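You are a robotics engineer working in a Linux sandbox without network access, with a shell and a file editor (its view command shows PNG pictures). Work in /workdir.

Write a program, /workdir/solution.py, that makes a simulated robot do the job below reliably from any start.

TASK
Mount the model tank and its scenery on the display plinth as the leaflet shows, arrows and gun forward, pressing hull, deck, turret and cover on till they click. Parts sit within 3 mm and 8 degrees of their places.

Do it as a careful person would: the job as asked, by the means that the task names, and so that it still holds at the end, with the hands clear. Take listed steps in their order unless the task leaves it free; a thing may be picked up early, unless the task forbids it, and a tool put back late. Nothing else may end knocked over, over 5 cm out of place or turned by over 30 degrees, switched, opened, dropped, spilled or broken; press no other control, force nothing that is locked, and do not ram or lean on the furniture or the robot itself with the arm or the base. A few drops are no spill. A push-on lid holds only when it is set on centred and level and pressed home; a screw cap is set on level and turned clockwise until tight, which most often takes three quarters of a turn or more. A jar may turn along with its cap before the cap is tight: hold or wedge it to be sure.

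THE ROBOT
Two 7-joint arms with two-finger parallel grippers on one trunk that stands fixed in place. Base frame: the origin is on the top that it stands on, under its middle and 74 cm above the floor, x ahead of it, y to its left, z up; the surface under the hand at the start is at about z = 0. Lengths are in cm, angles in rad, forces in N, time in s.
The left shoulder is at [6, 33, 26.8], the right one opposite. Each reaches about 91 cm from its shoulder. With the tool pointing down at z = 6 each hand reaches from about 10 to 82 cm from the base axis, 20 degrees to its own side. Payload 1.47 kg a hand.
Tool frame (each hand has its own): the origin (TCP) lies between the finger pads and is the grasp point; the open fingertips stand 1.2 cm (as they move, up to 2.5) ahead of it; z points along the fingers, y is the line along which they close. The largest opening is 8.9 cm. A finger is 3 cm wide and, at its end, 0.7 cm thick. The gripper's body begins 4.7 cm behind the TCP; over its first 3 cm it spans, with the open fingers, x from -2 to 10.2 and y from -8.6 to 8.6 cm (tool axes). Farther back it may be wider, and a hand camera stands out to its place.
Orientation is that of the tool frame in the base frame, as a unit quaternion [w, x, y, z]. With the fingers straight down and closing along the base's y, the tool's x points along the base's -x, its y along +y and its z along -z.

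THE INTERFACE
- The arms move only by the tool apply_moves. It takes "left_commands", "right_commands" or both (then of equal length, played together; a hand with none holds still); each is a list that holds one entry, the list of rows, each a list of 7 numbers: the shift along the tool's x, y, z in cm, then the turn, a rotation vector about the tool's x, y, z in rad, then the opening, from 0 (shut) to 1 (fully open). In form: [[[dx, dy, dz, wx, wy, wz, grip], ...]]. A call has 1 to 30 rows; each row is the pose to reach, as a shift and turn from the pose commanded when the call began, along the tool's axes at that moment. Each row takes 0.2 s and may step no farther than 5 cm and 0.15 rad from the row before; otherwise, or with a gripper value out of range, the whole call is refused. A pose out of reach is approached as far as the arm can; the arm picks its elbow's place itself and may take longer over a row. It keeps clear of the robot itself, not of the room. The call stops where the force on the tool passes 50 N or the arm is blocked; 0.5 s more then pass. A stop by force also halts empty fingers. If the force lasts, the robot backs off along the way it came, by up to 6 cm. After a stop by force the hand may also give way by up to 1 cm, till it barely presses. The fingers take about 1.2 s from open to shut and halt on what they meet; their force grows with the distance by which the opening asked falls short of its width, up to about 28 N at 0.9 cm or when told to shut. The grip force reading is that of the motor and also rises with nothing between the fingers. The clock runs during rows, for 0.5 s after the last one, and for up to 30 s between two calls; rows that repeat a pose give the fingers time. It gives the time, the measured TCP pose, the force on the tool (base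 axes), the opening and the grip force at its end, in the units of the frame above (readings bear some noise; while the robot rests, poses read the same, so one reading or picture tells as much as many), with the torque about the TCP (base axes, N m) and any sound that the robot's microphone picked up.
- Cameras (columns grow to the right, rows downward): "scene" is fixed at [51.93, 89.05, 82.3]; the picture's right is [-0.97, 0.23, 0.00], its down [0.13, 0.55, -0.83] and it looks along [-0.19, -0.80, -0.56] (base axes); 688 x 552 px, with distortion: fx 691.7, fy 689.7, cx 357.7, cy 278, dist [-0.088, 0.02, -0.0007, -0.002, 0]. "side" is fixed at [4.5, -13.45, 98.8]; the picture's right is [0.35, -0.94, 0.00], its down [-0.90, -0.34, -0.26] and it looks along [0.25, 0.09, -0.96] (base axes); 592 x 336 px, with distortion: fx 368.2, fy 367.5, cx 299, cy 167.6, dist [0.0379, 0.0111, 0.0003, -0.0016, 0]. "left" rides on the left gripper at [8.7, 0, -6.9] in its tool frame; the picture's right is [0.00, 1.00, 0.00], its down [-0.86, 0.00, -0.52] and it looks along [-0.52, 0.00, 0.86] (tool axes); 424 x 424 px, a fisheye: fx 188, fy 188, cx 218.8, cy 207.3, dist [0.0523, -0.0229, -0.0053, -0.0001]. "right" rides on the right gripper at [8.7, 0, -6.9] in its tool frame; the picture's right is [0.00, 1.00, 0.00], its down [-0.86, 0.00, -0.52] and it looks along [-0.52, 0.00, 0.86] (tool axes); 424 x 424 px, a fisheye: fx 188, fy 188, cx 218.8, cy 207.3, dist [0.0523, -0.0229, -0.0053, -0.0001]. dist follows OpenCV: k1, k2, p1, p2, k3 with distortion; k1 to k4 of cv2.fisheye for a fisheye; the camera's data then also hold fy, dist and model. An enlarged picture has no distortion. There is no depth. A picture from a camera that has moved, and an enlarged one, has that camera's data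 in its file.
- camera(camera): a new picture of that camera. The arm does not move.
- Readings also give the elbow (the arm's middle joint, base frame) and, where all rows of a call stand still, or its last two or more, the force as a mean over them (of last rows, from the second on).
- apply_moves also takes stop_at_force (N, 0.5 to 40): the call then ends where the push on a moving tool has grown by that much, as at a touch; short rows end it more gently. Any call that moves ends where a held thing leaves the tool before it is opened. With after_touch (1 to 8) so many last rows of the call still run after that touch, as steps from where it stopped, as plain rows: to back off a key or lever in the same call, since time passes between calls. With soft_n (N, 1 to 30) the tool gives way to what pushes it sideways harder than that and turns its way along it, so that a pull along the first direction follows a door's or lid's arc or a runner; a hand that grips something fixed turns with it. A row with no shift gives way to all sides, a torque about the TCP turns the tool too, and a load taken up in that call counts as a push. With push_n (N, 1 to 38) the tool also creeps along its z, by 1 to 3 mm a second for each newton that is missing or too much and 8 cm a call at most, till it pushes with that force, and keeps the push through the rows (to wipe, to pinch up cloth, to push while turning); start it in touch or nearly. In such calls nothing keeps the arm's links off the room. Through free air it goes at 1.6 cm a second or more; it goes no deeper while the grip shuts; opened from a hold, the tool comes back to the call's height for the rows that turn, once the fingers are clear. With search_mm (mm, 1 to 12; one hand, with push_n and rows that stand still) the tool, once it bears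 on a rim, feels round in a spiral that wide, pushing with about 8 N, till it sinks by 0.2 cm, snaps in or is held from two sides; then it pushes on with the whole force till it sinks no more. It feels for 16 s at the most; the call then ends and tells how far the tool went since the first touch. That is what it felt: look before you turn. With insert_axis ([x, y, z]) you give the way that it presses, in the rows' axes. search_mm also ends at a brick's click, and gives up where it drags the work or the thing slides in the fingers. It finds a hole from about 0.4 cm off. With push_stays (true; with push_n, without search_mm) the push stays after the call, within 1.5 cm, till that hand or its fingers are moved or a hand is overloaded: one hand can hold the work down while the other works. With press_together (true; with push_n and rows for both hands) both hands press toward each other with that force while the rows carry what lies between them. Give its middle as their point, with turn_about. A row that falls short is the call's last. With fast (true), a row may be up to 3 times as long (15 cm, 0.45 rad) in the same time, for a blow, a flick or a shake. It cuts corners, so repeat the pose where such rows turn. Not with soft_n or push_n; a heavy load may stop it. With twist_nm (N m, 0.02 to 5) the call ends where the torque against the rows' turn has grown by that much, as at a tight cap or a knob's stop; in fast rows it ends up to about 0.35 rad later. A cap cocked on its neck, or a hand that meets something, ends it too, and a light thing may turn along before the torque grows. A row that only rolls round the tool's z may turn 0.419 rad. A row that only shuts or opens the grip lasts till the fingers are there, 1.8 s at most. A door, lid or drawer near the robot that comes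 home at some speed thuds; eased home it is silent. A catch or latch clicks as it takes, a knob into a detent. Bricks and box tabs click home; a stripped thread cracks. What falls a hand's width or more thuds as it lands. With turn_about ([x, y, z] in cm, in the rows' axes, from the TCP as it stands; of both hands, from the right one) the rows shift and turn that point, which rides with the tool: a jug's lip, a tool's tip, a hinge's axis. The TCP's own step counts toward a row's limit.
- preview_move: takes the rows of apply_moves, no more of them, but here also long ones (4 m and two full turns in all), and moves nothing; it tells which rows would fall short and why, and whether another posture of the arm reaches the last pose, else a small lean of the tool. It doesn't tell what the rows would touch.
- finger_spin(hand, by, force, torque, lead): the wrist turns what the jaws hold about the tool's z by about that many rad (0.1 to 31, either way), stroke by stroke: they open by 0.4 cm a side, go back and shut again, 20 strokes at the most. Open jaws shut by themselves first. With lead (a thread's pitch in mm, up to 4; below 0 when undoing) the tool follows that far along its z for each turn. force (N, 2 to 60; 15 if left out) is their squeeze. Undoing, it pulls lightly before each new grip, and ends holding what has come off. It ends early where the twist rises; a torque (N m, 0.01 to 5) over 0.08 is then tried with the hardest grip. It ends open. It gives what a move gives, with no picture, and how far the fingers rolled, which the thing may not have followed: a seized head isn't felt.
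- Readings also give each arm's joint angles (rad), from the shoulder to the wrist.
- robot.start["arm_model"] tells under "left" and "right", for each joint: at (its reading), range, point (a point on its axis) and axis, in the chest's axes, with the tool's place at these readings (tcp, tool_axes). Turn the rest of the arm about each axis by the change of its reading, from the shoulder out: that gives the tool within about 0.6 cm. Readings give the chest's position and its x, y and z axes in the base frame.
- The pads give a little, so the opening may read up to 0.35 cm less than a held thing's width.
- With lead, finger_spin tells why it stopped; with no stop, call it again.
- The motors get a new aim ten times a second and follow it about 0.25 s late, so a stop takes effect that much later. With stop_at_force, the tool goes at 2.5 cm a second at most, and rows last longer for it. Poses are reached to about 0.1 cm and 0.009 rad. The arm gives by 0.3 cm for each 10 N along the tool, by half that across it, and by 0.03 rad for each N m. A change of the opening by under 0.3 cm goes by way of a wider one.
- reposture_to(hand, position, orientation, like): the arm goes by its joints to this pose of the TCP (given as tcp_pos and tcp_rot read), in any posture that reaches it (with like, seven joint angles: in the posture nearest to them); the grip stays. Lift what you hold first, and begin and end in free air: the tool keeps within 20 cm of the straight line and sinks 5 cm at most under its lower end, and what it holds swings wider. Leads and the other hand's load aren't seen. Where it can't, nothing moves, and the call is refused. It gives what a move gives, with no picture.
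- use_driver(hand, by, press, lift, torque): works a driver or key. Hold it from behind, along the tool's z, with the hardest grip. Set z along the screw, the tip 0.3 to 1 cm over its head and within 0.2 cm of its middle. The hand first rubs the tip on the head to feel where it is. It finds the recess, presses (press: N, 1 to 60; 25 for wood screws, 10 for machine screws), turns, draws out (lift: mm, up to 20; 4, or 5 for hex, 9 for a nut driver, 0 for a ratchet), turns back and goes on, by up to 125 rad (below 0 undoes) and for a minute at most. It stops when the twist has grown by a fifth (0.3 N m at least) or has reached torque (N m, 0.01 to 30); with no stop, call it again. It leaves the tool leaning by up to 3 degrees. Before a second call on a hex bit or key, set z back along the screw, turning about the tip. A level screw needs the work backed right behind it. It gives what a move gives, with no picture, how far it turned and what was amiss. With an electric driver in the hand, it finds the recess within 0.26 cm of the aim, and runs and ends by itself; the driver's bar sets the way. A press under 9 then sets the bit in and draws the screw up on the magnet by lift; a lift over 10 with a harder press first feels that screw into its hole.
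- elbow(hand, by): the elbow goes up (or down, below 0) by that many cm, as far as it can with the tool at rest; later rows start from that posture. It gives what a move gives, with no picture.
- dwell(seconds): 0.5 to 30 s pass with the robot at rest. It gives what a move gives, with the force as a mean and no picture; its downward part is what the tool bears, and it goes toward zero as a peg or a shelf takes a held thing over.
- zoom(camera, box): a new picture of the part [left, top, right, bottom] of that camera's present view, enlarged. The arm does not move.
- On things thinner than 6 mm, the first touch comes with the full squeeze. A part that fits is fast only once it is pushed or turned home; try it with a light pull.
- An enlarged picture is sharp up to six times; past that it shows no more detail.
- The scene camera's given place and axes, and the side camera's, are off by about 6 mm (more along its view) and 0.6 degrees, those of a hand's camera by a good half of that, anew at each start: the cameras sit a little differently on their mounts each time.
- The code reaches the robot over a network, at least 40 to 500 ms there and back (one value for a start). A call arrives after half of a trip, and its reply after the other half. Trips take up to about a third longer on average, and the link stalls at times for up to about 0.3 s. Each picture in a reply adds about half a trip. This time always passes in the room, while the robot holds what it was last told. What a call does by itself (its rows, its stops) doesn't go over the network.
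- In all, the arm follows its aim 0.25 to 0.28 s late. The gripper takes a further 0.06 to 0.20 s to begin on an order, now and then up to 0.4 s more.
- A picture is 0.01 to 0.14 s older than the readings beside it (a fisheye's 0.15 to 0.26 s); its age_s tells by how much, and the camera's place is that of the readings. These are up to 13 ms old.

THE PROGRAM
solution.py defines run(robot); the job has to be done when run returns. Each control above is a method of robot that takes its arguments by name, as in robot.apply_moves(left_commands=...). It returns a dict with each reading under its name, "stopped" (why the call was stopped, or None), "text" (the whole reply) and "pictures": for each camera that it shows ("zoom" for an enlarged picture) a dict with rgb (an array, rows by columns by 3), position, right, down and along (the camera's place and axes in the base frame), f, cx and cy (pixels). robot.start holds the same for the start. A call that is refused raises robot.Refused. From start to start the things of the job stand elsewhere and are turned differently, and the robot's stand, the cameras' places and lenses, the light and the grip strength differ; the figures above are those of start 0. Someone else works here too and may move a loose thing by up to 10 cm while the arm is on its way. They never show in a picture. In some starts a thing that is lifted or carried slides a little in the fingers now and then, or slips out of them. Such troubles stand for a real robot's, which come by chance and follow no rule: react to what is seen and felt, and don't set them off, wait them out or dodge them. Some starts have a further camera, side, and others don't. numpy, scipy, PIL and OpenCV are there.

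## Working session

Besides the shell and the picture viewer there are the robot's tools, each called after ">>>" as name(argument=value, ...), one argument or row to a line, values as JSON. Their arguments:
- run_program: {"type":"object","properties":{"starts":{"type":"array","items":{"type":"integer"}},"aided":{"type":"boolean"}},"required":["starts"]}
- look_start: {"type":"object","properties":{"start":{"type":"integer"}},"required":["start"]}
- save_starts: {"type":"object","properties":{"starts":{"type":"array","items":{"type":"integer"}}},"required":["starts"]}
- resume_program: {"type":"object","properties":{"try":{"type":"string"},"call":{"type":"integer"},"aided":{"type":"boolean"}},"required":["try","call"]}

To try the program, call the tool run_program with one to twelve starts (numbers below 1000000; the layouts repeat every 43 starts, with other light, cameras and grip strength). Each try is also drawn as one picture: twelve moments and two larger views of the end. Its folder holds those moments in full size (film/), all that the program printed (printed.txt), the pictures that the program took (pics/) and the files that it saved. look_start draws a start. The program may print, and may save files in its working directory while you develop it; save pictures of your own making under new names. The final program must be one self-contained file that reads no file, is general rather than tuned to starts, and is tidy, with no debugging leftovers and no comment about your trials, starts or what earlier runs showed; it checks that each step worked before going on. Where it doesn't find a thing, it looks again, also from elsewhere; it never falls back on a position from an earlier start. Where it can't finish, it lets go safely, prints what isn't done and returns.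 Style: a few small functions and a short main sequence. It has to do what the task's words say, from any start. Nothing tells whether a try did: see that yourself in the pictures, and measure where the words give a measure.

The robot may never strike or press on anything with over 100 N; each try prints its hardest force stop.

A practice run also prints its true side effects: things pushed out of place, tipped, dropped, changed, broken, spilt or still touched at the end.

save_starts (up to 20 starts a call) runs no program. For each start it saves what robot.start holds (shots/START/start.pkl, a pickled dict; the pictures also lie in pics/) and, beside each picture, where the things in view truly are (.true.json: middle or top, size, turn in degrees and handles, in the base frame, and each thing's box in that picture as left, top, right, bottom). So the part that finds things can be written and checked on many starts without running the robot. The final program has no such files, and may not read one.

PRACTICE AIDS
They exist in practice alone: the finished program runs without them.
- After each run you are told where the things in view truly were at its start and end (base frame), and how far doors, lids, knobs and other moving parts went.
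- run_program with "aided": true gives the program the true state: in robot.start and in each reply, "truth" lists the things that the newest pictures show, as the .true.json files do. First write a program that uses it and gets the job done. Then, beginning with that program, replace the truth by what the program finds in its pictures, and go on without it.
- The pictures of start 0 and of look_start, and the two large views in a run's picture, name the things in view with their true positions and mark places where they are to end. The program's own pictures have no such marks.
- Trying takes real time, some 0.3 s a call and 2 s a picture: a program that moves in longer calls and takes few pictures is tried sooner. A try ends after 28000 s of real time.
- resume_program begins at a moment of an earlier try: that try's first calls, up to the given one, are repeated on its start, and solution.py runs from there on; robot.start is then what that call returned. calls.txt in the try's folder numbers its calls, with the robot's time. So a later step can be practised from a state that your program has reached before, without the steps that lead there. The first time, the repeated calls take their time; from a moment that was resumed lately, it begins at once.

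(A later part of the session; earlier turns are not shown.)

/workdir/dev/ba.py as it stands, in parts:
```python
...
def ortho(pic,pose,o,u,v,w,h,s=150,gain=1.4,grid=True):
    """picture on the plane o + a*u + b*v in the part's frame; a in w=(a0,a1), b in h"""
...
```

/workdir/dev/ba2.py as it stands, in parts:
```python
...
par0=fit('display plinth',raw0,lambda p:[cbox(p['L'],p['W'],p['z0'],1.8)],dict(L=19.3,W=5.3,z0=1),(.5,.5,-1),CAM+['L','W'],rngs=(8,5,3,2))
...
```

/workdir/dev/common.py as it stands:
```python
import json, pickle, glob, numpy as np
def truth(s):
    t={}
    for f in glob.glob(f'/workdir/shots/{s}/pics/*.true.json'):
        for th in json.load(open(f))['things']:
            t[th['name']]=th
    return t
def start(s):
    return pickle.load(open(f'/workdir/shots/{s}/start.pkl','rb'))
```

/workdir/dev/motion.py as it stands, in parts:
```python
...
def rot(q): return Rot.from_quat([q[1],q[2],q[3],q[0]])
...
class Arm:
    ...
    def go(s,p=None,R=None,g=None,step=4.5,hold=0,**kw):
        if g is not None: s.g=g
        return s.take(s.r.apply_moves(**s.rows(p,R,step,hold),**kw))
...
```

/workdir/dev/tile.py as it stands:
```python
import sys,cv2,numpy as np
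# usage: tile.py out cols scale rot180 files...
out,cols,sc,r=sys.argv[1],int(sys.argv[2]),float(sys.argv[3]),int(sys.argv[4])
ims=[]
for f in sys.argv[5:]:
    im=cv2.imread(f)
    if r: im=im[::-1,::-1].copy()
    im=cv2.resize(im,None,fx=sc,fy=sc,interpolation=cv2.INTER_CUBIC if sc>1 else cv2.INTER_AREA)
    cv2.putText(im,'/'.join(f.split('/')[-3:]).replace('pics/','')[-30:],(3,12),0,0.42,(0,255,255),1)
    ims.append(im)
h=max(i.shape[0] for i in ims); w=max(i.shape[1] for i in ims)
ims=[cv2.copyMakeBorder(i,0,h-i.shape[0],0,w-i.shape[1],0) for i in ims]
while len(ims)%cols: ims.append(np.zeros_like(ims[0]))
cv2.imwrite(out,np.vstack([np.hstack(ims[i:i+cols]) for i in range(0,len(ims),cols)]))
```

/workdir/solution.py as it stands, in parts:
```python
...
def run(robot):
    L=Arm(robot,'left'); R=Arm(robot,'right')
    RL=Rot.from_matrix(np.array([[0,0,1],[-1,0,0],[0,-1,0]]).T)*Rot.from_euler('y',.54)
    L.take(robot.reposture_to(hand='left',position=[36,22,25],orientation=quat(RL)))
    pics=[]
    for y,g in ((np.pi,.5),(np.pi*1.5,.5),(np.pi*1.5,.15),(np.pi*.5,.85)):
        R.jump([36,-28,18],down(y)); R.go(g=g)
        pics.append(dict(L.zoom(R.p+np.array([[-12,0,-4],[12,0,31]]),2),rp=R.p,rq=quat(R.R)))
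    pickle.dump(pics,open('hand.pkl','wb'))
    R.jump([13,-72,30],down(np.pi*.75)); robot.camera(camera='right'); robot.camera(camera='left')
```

View /workdir/dev/t.png

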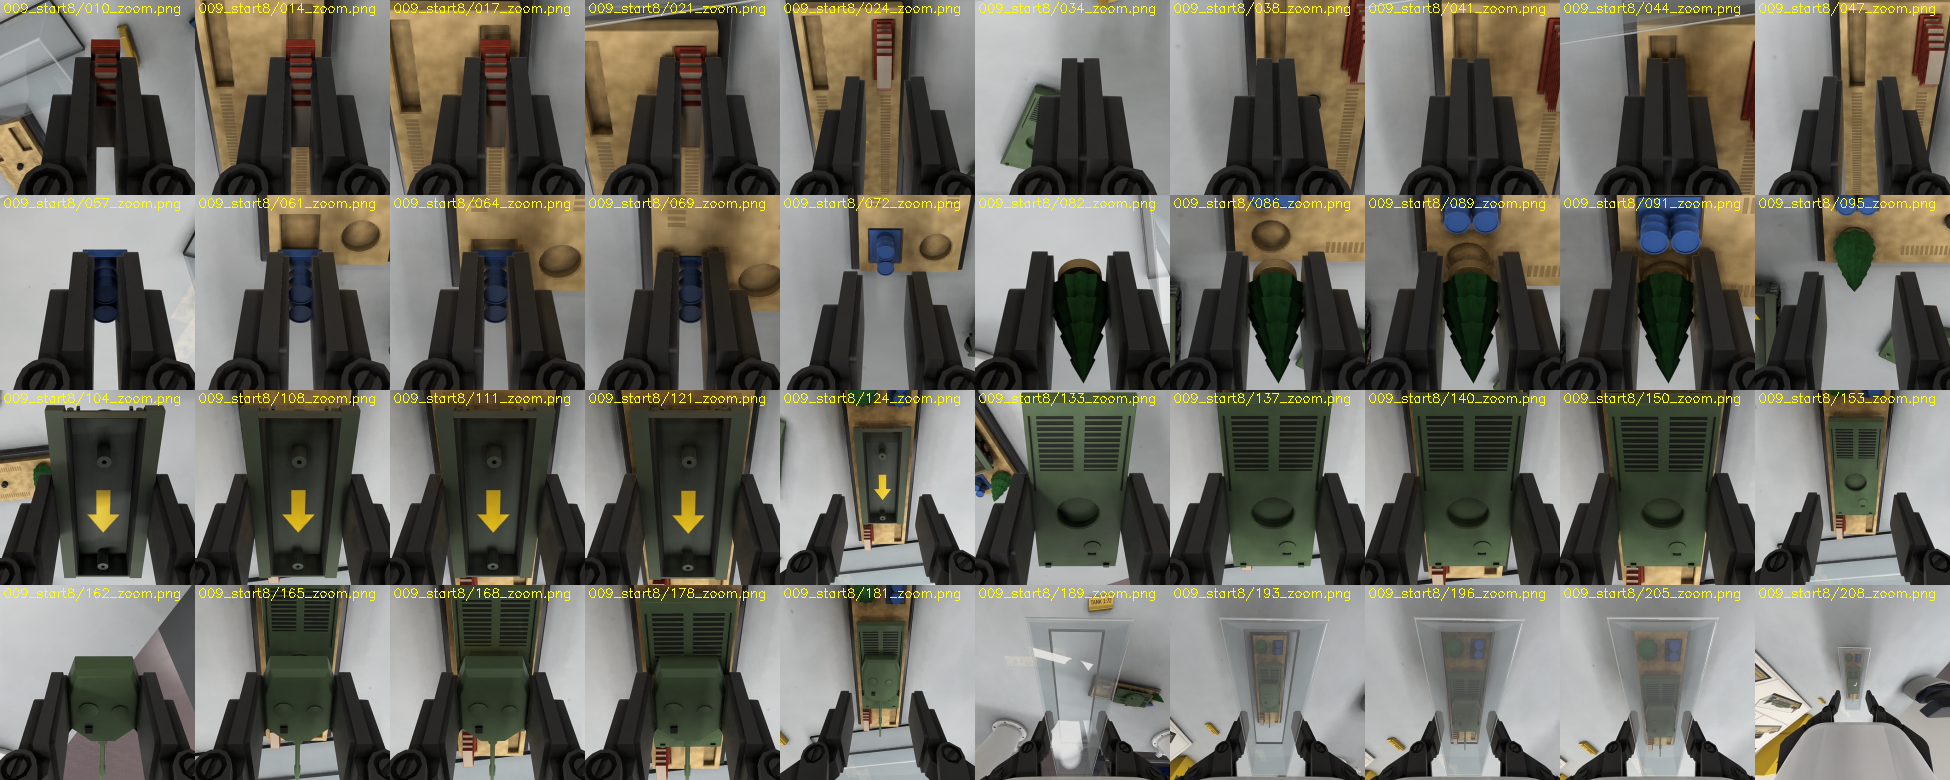

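View /workdir/dev/t2.png

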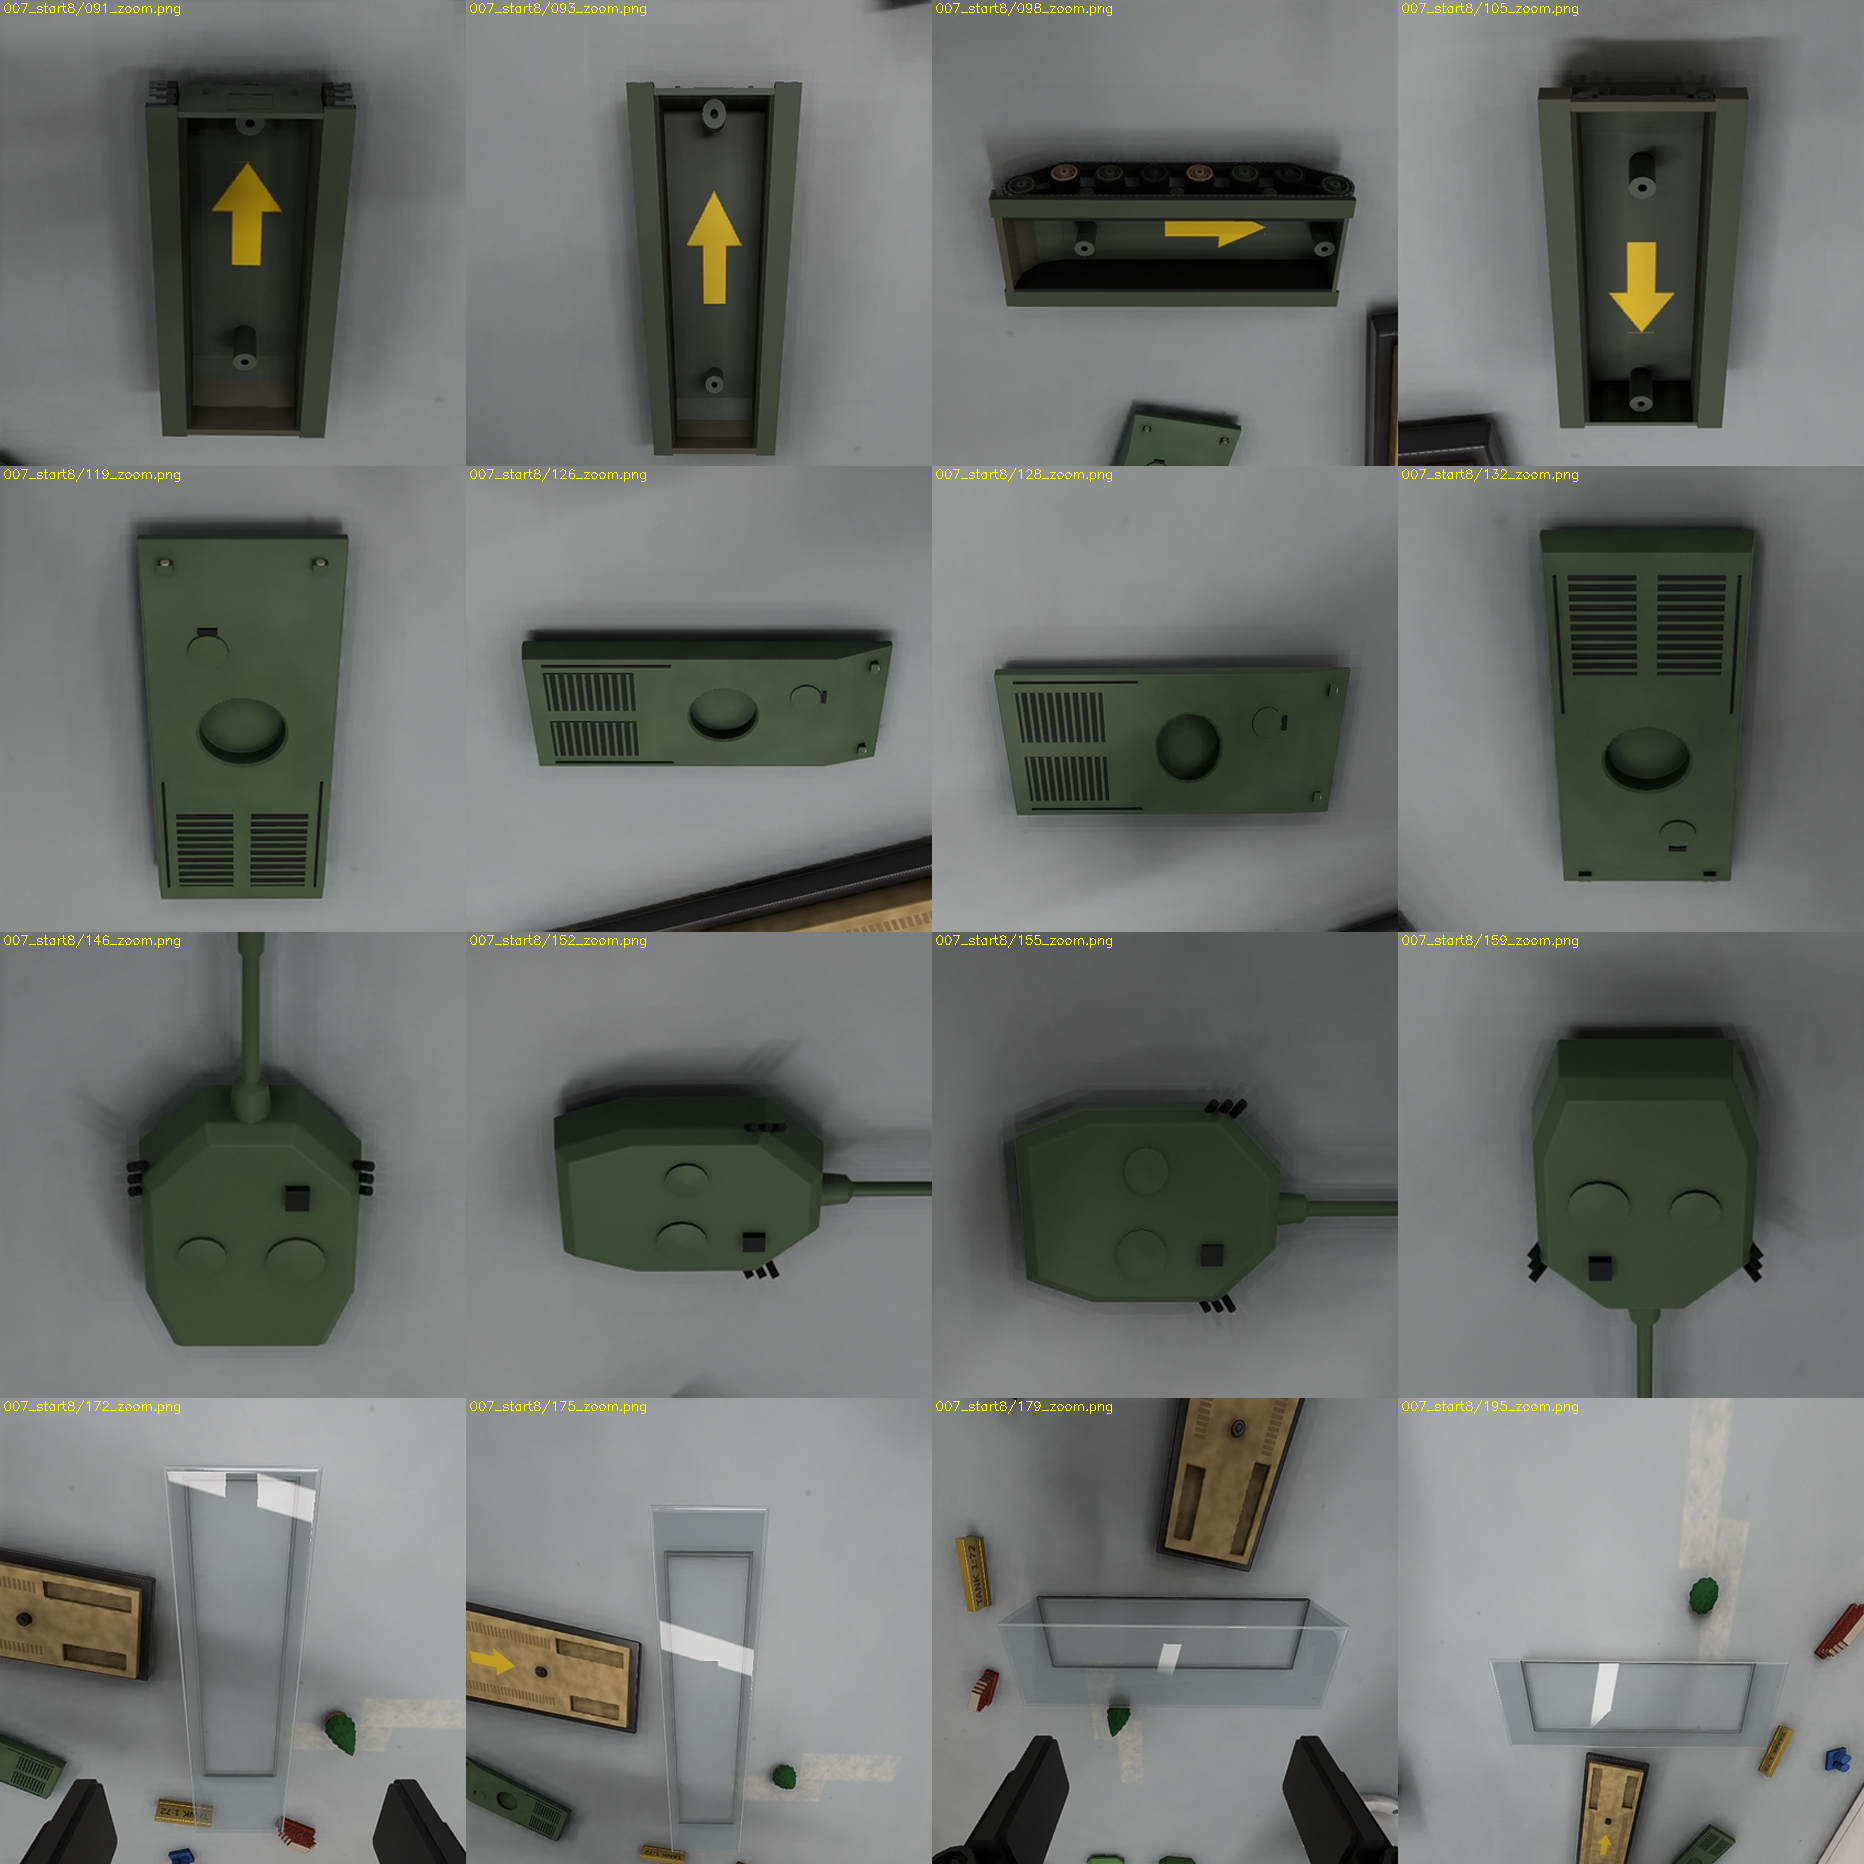

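```bash
cd /workdir; sed -i "s/    RL=Rot.*/    RL=Rot.from_matrix(np.array([[0,0,-1],[1,0,0],[0,-1,0]]).T)*Rot.from_euler('y',.2)/; s/position=\[36,22,25\]/position=[38,10,30]/; s/\[36,-28,18\]/[38,-35,12]/" solution.py
```

```text
(no output)
```

>>> run_program(
  starts=[8],
  aided=true,
)

```text
start 8: the program ran to its end; ended at 25 s after 16 calls; force stops 0; side effects: none; picture: runs/021_start8/film.png
truly, at the start (base frame, cm): display plinth middle [27.2, -6.6, 1.2], turned -97.0 degrees; miniature brick wall middle [45.6, 15.1, 1.2], turned -115.0 degrees; name plate middle [43.7, 5.4, 1.0], turned 83.0 degrees; miniature fir tree middle [34.2, 16.3, 2.1], turned -7.0 degrees; miniature oil drums middle [50.4, 4.9, 0.9], turned 111.0 degrees; tracked lower hull middle [34.4, -22.9, 0.9], turned -15.0 degrees; model deck middle [38.7, -9.1, 0.5], turned 61.0 degrees; model turret middle [39.6, -34.0, 0.7], turned 30.0 degrees; clear display cover middle [30.0, 9.1, 2.9], turned 4.0 degrees; toy tank carton middle [67.0, 29.1, 15.0], turned -92.0 degrees; toy tank carton middle [67.0, 29.5, 5.0], turned -89.0 degrees; display case leaflet middle [64.2, -9.9, 13.3], turned -91.0 degrees; commander figure middle [45.0, 46.0, 1.7], turned -90.0 degrees; turret roof middle [36.5, 45.1, 0.8], turned -84.0 degrees; toy turret middle [27.0, 45.1, 1.0], turned -95.0 degrees
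truly, at the end (base frame, cm): display plinth middle [27.2, -6.6, 1.2], turned -97.0 degrees; miniature brick wall middle [45.6, 15.1, 1.2], turned -115.0 degrees; name plate middle [43.7, 5.4, 1.0], turned 83.0 degrees; miniature fir tree middle [34.2, 16.3, 2.1], turned -7.0 degrees; miniature oil drums middle [50.4, 4.9, 0.9], turned 111.0 degrees; tracked lower hull middle [34.4, -22.9, 0.9], turned -15.0 degrees; model deck middle [38.7, -9.1, 0.5], turned 61.0 degrees; model turret middle [39.6, -34.0, 0.7], turned 30.0 degrees; clear display cover middle [30.0, 9.1, 2.9], turned 4.0 degrees; toy tank carton middle [67.0, 29.1, 15.0], turned -92.0 degrees; display case leaflet middle [64.2, -9.9, 13.3], turned -91.0 degrees; toy tank carton middle [67.0, 29.5, 5.0], turned -89.0 degrees
ik [-0.06 -0.34  0.    2.72  0.    0.76 -0.06]
got [-5.400e-02 -3.370e-01 -9.000e-03  2.719e+00 -2.000e-03  7.610e-01
 -6.300e-02] 8.3 [0.   0.03 0.01] None
ik [-0.07 -0.34  0.01  2.72  0.    0.76 -1.64]
got [-0.04  -0.337 -0.024  2.721 -0.01   0.757 -1.627] 12.5 [ 0.    0.01 -0.04] None
ik [-0.07 -0.34  0.01  2.72  0.    0.76 -1.64]
got [-0.04  -0.337 -0.024  2.721 -0.01   0.757 -1.625] 14.2 [ 0.    0.02 -0.04] None
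ik [-0.06 -0.34 -0.01  2.72 -0.    0.76  1.51]
got [-0.08  -0.337  0.017  2.721  0.01   0.756  1.503] 19.9 [ 0.02  0.   -0.02] None
ik [-1.39 -0.28 -0.    2.12 -0.    1.3  -0.61]
got [-1.342 -0.281 -0.049  2.124 -0.009  1.297 -0.6  ] 24.7 [-0.09 -0.02  0.  ] None
```

```bash
cd /workdir/dev; python3 - <<'E'
from ba import *
P=pickle.load(open('../runs/021_start8/hand.pkl','rb'))
ims=[]
for p in P:
    s=20
    im=ortho(p,(p['rp'][0],p['rp'][1],0,p['rp'][2]),[0,0,0],[1,0,0],[0,0,1],(-12,12),(-4,31),s=s,gain=1.2,grid=False)
    for x in range(-12,12,2):
        cv2.putText(im,str(x),((x+12)*s-6,10),0,.35,(0,255,255))
        for z in range(-4,31,2):
            cv2.circle(im,((x+12)*s,(31-z)*s),1,(255,0,255),-1); cv2.putText(im,str(z),(2,(31-z)*s+4),0,.35,(0,255,255))
    ims.append(im)
cv2.imwrite('t.png',np.hstack(ims))
E
python3 tile.py t2.png 2 1.3 0 $(ls ../runs/021_start8/pics/0[1-9]*_right.png ../runs/021_start8/pics/0[1-9]*_left.png)
```

```text
(no output)
```

View /workdir/dev/t.png

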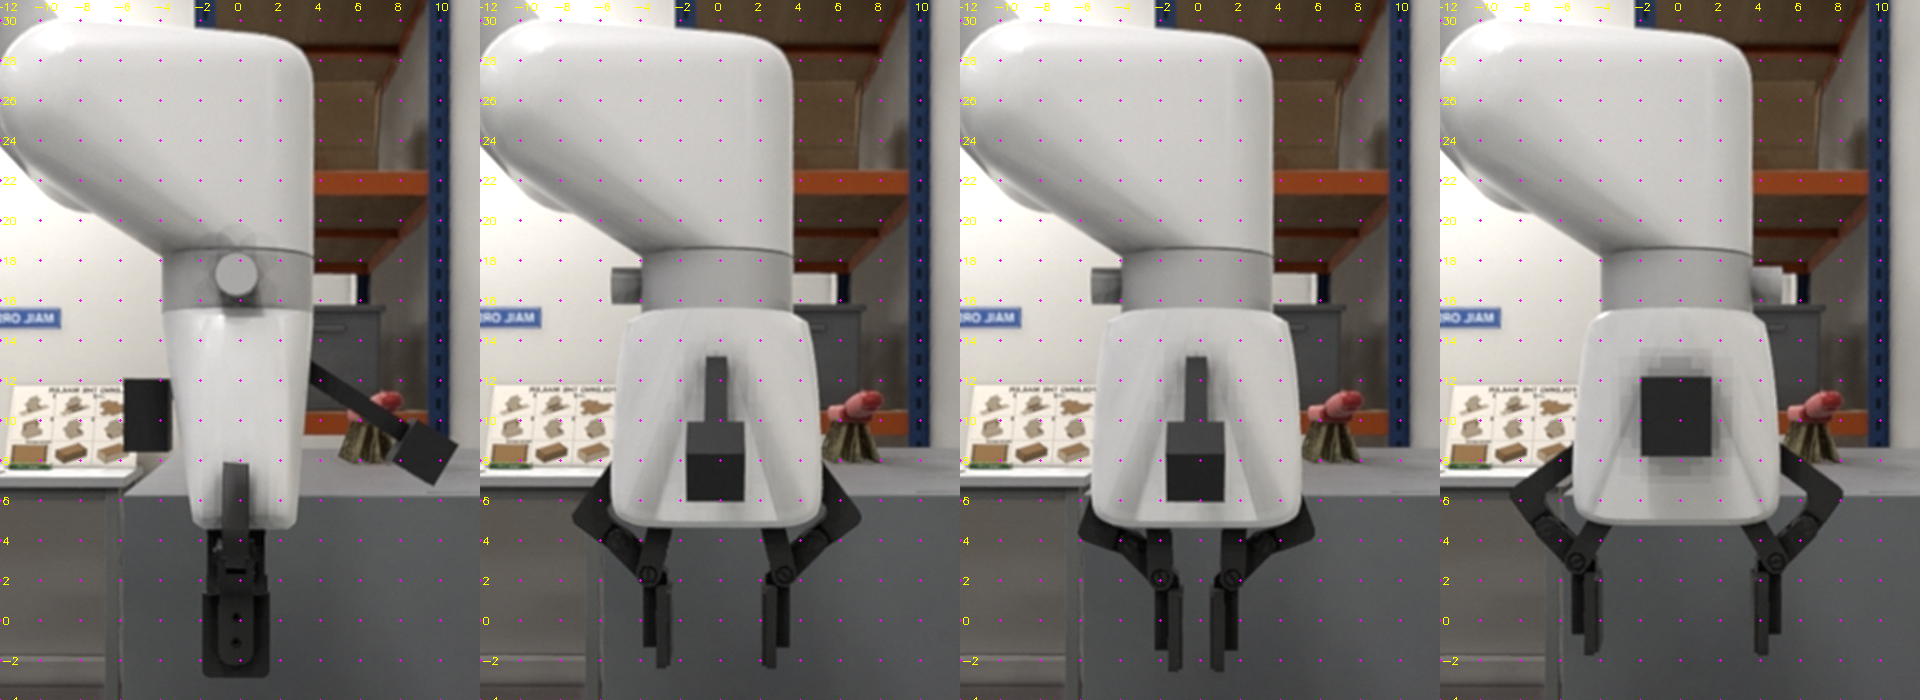

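View /workdir/dev/t2.png

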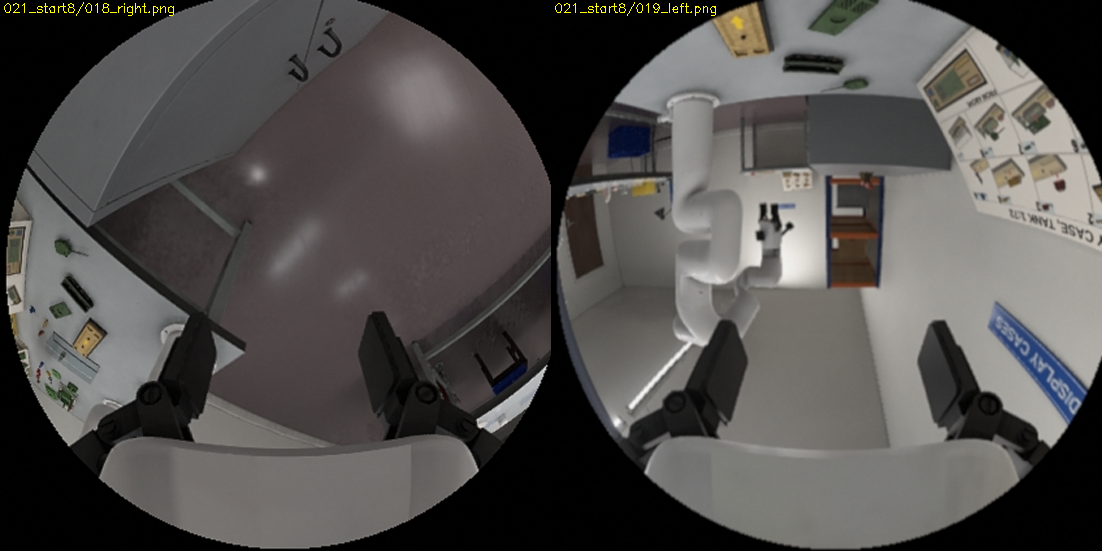

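```bash
cd /workdir; python3 - <<'E'
import sys; sys.path.insert(0,'dev')
from common import *; from motion import *
np.set_printoptions(suppress=True,precision=3,linewidth=200)
A=[]
for s in range(43):
    S=start(s); r=[]
    for h in('left','right'):
        p=S['pictures'][h]; R=rot(S[h+'_tcp_rot']); r+=[*R.inv().apply(p['position']-np.array(S[h+'_tcp_pos'])),*R.inv().apply(p['along']),p['f'],p['cx'],p['cy'],*S[h+'_tcp_pos'],S[h+'_joint angles'][2],S[h+'_joint angles'][4],abs(S[h+'_joint angles'][6])]
    A.append(r)
A=np.array(A).reshape(43,2,-1)
for h in(0,1): print(A[:,h].min(0)); print(A[:,h].max(0)); print(A[:,h].std(0))
print(np.corrcoef(A[:,0,0],A[:,1,0])[0,1]); print(pickle.load(open('dev/par8.pkl','rb')))
E
cat dev/motion.py > solution.py; cat >> solution.py <<'E'
def run(robot):
    R=Arm(robot,'right'); print(R.q)
    for n in (4,5,6,7,8):
      for sg in (1,-1):
        rows=[[0,0,0,*map(float,Rot.from_rotvec([0,0,sg*i*1.0]).as_rotvec()),1] for i in range(1,n+1)]
        print(n,sg,robot.preview_move(right_commands=[rows])['text'][:110])
    for sg in (1,-1):
        rows=[[0,0,0,*map(float,Rot.from_rotvec([0,0,sg*i*.14]).as_rotvec()),1] for i in range(1,31)]
        try: o=robot.apply_moves(right_commands=[rows]); print(o['right_joint angles'],o['stopped'],[k for k in o if 'short' in k])
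        except robot.Refused as e: print(e)
    o=R.go([16,-33,8]); print(o['text'][-400:],o['stopped'],R.p); o=robot.apply_moves(right_commands=[[[0,0,-1,0,0,0,1]]]); print(o['right_tcp_pos'])
E
```

```text
[  8.51   -0.17   -6.96   -0.518  -0.002   0.855 188.    218.8   207.3    35.59   -8.29   21.99   -0.986  -0.452   2.262]
[  8.82    0.17   -6.89   -0.515   0.004   0.857 188.    218.8   207.3    55.73   24.92   35.03    0.456   0.04    2.726]
[0.09  0.115 0.018 0.001 0.001 0.    0.    0.    0.    4.225 8.004 3.708 0.272 0.08  0.124]
[  8.59   -0.08   -6.95   -0.518  -0.003   0.855 188.    218.8   207.3     6.81  -73.06   24.68   -1.536  -0.609   1.592]
[  8.76    0.08   -6.81   -0.515   0.003   0.857 188.    218.8   207.3    54.94  -11.55   35.03    1.295   0.466   2.801]
[ 0.041  0.045  0.023  0.001  0.001  0.     0.     0.     0.    11.644 16.928  3.152  0.698  0.349  0.319]
-0.06560849006834632
{'x': np.float64(27.24635979789448), 'y': np.float64(-6.561568410871536), 'yaw': np.float64(-1.6917881887633037), 'L': np.float64(19.312545831493633), 'W': np.float64(5.307876167062139), 'z0': np.float64(1.2701854427583903), 'z1': np.float64(1.9215364531083945), 'za': np.float64(1.9635397296917805), 'a0': np.float64(-1.6056555757178648), 'a1': np.float64(-0.2284985598266557), 'a2': np.float64(1.3940657628363688), 'aw': np.float64(0.33937249855525714), 'ah': np.float64(0.8031058106124057), 'use': 1, 'c6': 0, 'c0': np.float64(0.02146804478133673), 'c1': np.float64(-0.16282045224281708), 'c2': 0, 'c3': np.float64(0.00743767207305937), 'c4': np.float64(-0.0009034783168277753), 'c5': np.float64(0.0006175170952259409)}
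```

>>> run_program(
  starts=[8],
  aided=true,
)

```text
start 8: the program ran to its end; ended at 17 s after 14 calls; force stops 0; side effects: none; picture: runs/022_start8/film.png
truly, at the start (base frame, cm): display plinth middle [27.2, -6.6, 1.2], turned -97.0 degrees; miniature brick wall middle [45.6, 15.1, 1.2], turned -115.0 degrees; name plate middle [43.7, 5.4, 1.0], turned 83.0 degrees; miniature fir tree middle [34.2, 16.3, 2.1], turned -7.0 degrees; miniature oil drums middle [50.4, 4.9, 0.9], turned 111.0 degrees; tracked lower hull middle [34.4, -22.9, 0.9], turned -15.0 degrees; model deck middle [38.7, -9.1, 0.5], turned 61.0 degrees; model turret middle [39.6, -34.0, 0.7], turned 30.0 degrees; clear display cover middle [30.0, 9.1, 2.9], turned 4.0 degrees; toy tank carton middle [67.0, 29.1, 15.0], turned -92.0 degrees; toy tank carton middle [67.0, 29.5, 5.0], turned -89.0 degrees; display case leaflet middle [64.2, -9.9, 13.3], turned -91.0 degrees; commander figure middle [45.0, 46.0, 1.7], turned -90.0 degrees; turret roof middle [36.5, 45.1, 0.8], turned -84.0 degrees; toy turret middle [27.0, 45.1, 1.0], turned -95.0 degrees
truly, at the end (base frame, cm): display plinth middle [27.2, -6.6, 1.2], turned -97.0 degrees; miniature brick wall middle [45.6, 15.1, 1.2], turned -115.0 degrees; name plate middle [43.7, 5.4, 1.0], turned 83.0 degrees; miniature fir tree middle [34.2, 16.3, 2.1], turned -7.0 degrees; miniature oil drums middle [50.4, 4.9, 0.9], turned 111.0 degrees; tracked lower hull middle [34.4, -22.9, 0.9], turned -15.0 degrees; model deck middle [38.7, -9.1, 0.5], turned 61.0 degrees; model turret middle [39.6, -34.0, 0.7], turned 30.0 degrees; clear display cover middle [30.0, 9.1, 2.9], turned 4.0 degrees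; toy tank carton middle [67.0, 29.1, 15.0], turned -92.0 degrees; toy tank carton middle [67.0, 29.5, 5.0], turned -89.0 degrees; display case leaflet middle [64.2, -9.9, 13.3], turned -91.0 degrees; commander figure middle [45.0, 46.0, 1.7], turned -90.0 degrees; turret roof middle [36.5, 45.1, 0.8], turned -84.0 degrees; toy turret middle [27.0, 45.1, 1.0], turned -95.0 degrees
[ 0.843 -0.365 -0.215  2.143 -0.077  1.356 -2.482]
4 1 right hand would fall short: row 4 (row 4: the arm would meet the robot's body; short by 0.0 cm and 0.506 rad;
4 -1 right hand would fall short: row 2, 3, 4 (row 2: joint 1, 7 at its end (1 is at the shoulder); short by 0.1 cm
5 1 right hand would fall short: row 4, 5 (row 4: the arm would meet the robot's body; short by 0.0 cm and 0.506 r
5 -1 right hand would fall short: row 2, 3, 4 (row 2: joint 1, 7 at its end (1 is at the shoulder); short by 0.1 cm
6 1 right hand would fall short: row 4, 5 (row 4: the arm would meet the robot's body; short by 0.0 cm and 0.506 r
6 -1 right hand would fall short: row 2, 3, 4 (row 2: joint 1, 7 at its end (1 is at the shoulder); short by 0.1 cm
7 1 right hand would fall short: row 4, 5 (row 4: the arm would meet the robot's body; short by 0.0 cm and 0.506 r
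7 -1 right hand would fall short: row 2, 3, 4 (row 2: joint 1, 7 at its end (1 is at the shoulder); short by 0.1 cm
8 1 right hand would fall short: row 4, 5 (row 4: the arm would meet the robot's body; short by 0.0 cm and 0.506 r
8 -1 right hand would fall short: row 2, 3, 4 (row 2: joint 1, 7 at its end (1 is at the shoulder); short by 0.1 cm
[0.169, -0.38, 0.344, 2.142, 0.134, 1.361, 1.52] None []
[0.826, -0.363, -0.202, 2.142, -0.072, 1.358, -2.492] None []
s: [0.574, -1.29, -0.279, 3.105, -0.274, 1.325, -2.578]
right_elbow: [-15.67, -48.83, 40.04]
right hand out of reach, approached as far as the arm can: row 7 (row 7: the arm would meet the robot's body; short by 1.2 cm and 0.0 rad)
right joints allow a turn about the tool's z of: [4.014, 0.0]
chest position: [0.01, 0.01, 26.81]
chest axes: [[1.0, -0.0001, 0.0], [0.0001, 1.0, 0.0], [0.0, 0.0, 1.0]] None [ 21.44 -27.72  13.96]
[21.41, -27.7, 14.97]
```

```bash
cd /workdir; sed -n 1,28p dev/ba2.py | cut -c1-420; cat runs/021_start8/pics/018_right.json | tr -d ' \n'; python3 -c "
import pickle;print({k:round(float(v),3) for k,v in pickle.load(open('dev/par0.pkl','rb')).items()})"
```

```text
from ba import *
par8=pickle.load(open('par8.pkl','rb'))
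raw8=pickle.load(open('/workdir/runs/007_start8/close8.pkl','rb'))
raw0=pickle.load(open('/workdir/runs/006_start0/close0.pkl','rb'))
import sys
K=float(sys.argv[1])
def lin(p,w): return np.log(K+cv2.GaussianBlur(p['rgb'].astype(np.float32),(0,0),.7))@np.array(w,np.float32)
def mir(v): v=np.array(v,float); return np.r_[v,v*[1,-1,1]]
PR={k:(0,.003) for k in CAM[3:]}
def fit(name,pics,shape,par,w,free=None,cam=None,show=None,rngs=(16,10,6,4,3),marks=None):
    pics=[p for p in pics if p['name']==name]; th=pics[0]['th']; F=[lin(p,w) for p in pics]
    G=[lin(p,marks[1]) for p in pics] if marks else F
    free=list(par) if free is None else free
    par=dict(dict(x=th['centre'][0],y=th['centre'][1],yaw=np.radians(th['yaw']),z=0,**{k:(cam or {}).get(k,0) for k in CAM}),**par)
    def build(p):
        P=place(shape(p),p['x'],p['y'],p['yaw'],p['z']); c=[p[k] for k in CAM]
        out=[(corrected(pic,c),f,P,()) for pic,f in zip(pics,F)]
        if marks: out+=[(corrected(pic,c),f,place(marks[0](p),p['x'],p['y'],p['yaw'],p['z']),()) for pic,f in zip(pics,G)]
        return out
    print('==',name,th['centre'],th['yaw'])
    par=solve(par,['x','y','yaw']+[f for f in free if f in CAM],build,rngs[:2],verbose=False,prior=PR)
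    return solve(par,['x','y','yaw']+free,build,rngs,show=show,prior=PR)
arrow=lambda p:[box(p['a0']+1.38,p['a0']+3,-.34,.34,p['za'],p['za']),mir([[p['a0'],0,p['za']],[p['a0']+1.38,.81,p['za']]])]
C5=['c0','c1','c3','c4','c5']
par0=fit('display plinth',raw0,lambda p:[cbox(p['L'],p['W'],p['z0'],1.8)],dict(L=19.3,W=5.3,z0=1),(.5,.5,-1),CAM+['L','W'],rngs=(8,5,3,2))
for p in raw8[1:24]: p['name']='pl'; p['th']=raw8[8]['th']
par8=fit('pl',raw8,lambda p:[cbox(p['L'],p['W'],p['z0'],1.8)],dict(L=19.3,W=5.3,z0=1,a0=-1.6,za=1.8),(.5,.5,-1),CAM+['L','W','z0','a0','za'],marks=(arrow,(.5,.5,-1)))
pickle.dump((par0,par8),open('cal.pkl','wb'))
{"position":[19.05,-78.12,36.94],"right":[-0.7068,-0.7074,-0.0042],"down":[-0.6084,0.6047,0.5139],"along":[-0.361,0.3658,-0.8579],"f":188.0,"cx":218.8,"cy":207.3,"fy":188.0,"dist":[0.0523,-0.0229,-0.0053,-0.0001],"model":"fisheye","age_s":0.218}{'pz': 1.806, 'wL': 3.715, 'wW': 1.048, 'wh0': -0.248, 'l1': 3.472, 'wt': 0.688, 'h1': 1.555, 'dl': 0.475, 'dh': 0.239, 'nL': 4.594, 'nW': 0.798, 'nl': 4.6, 'nt': 0.496, 'nh': 1.799, 'dL': 2.002, 'dW': 1.603, 'a': 0.457, 'r': 0.429, 'dh1': 1.738, 'c0': -0.44, 'c1': 0.029, 'c2': 0.466, 'c3': 0.012, 'c4': 0.002, 'c5': 0.004, 'inthx': 29.57, 'inthy': -13.403, 'intha': -3.134, 'wallx': 33.785, 'wally': 6.987, 'walla': -2.432, 'latex': 43.253, 'latey': -4.547, 'latea': -2.661, 'rumsx': 19.856, 'rumsy': -2.693, 'rumsa': -0.563}
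```

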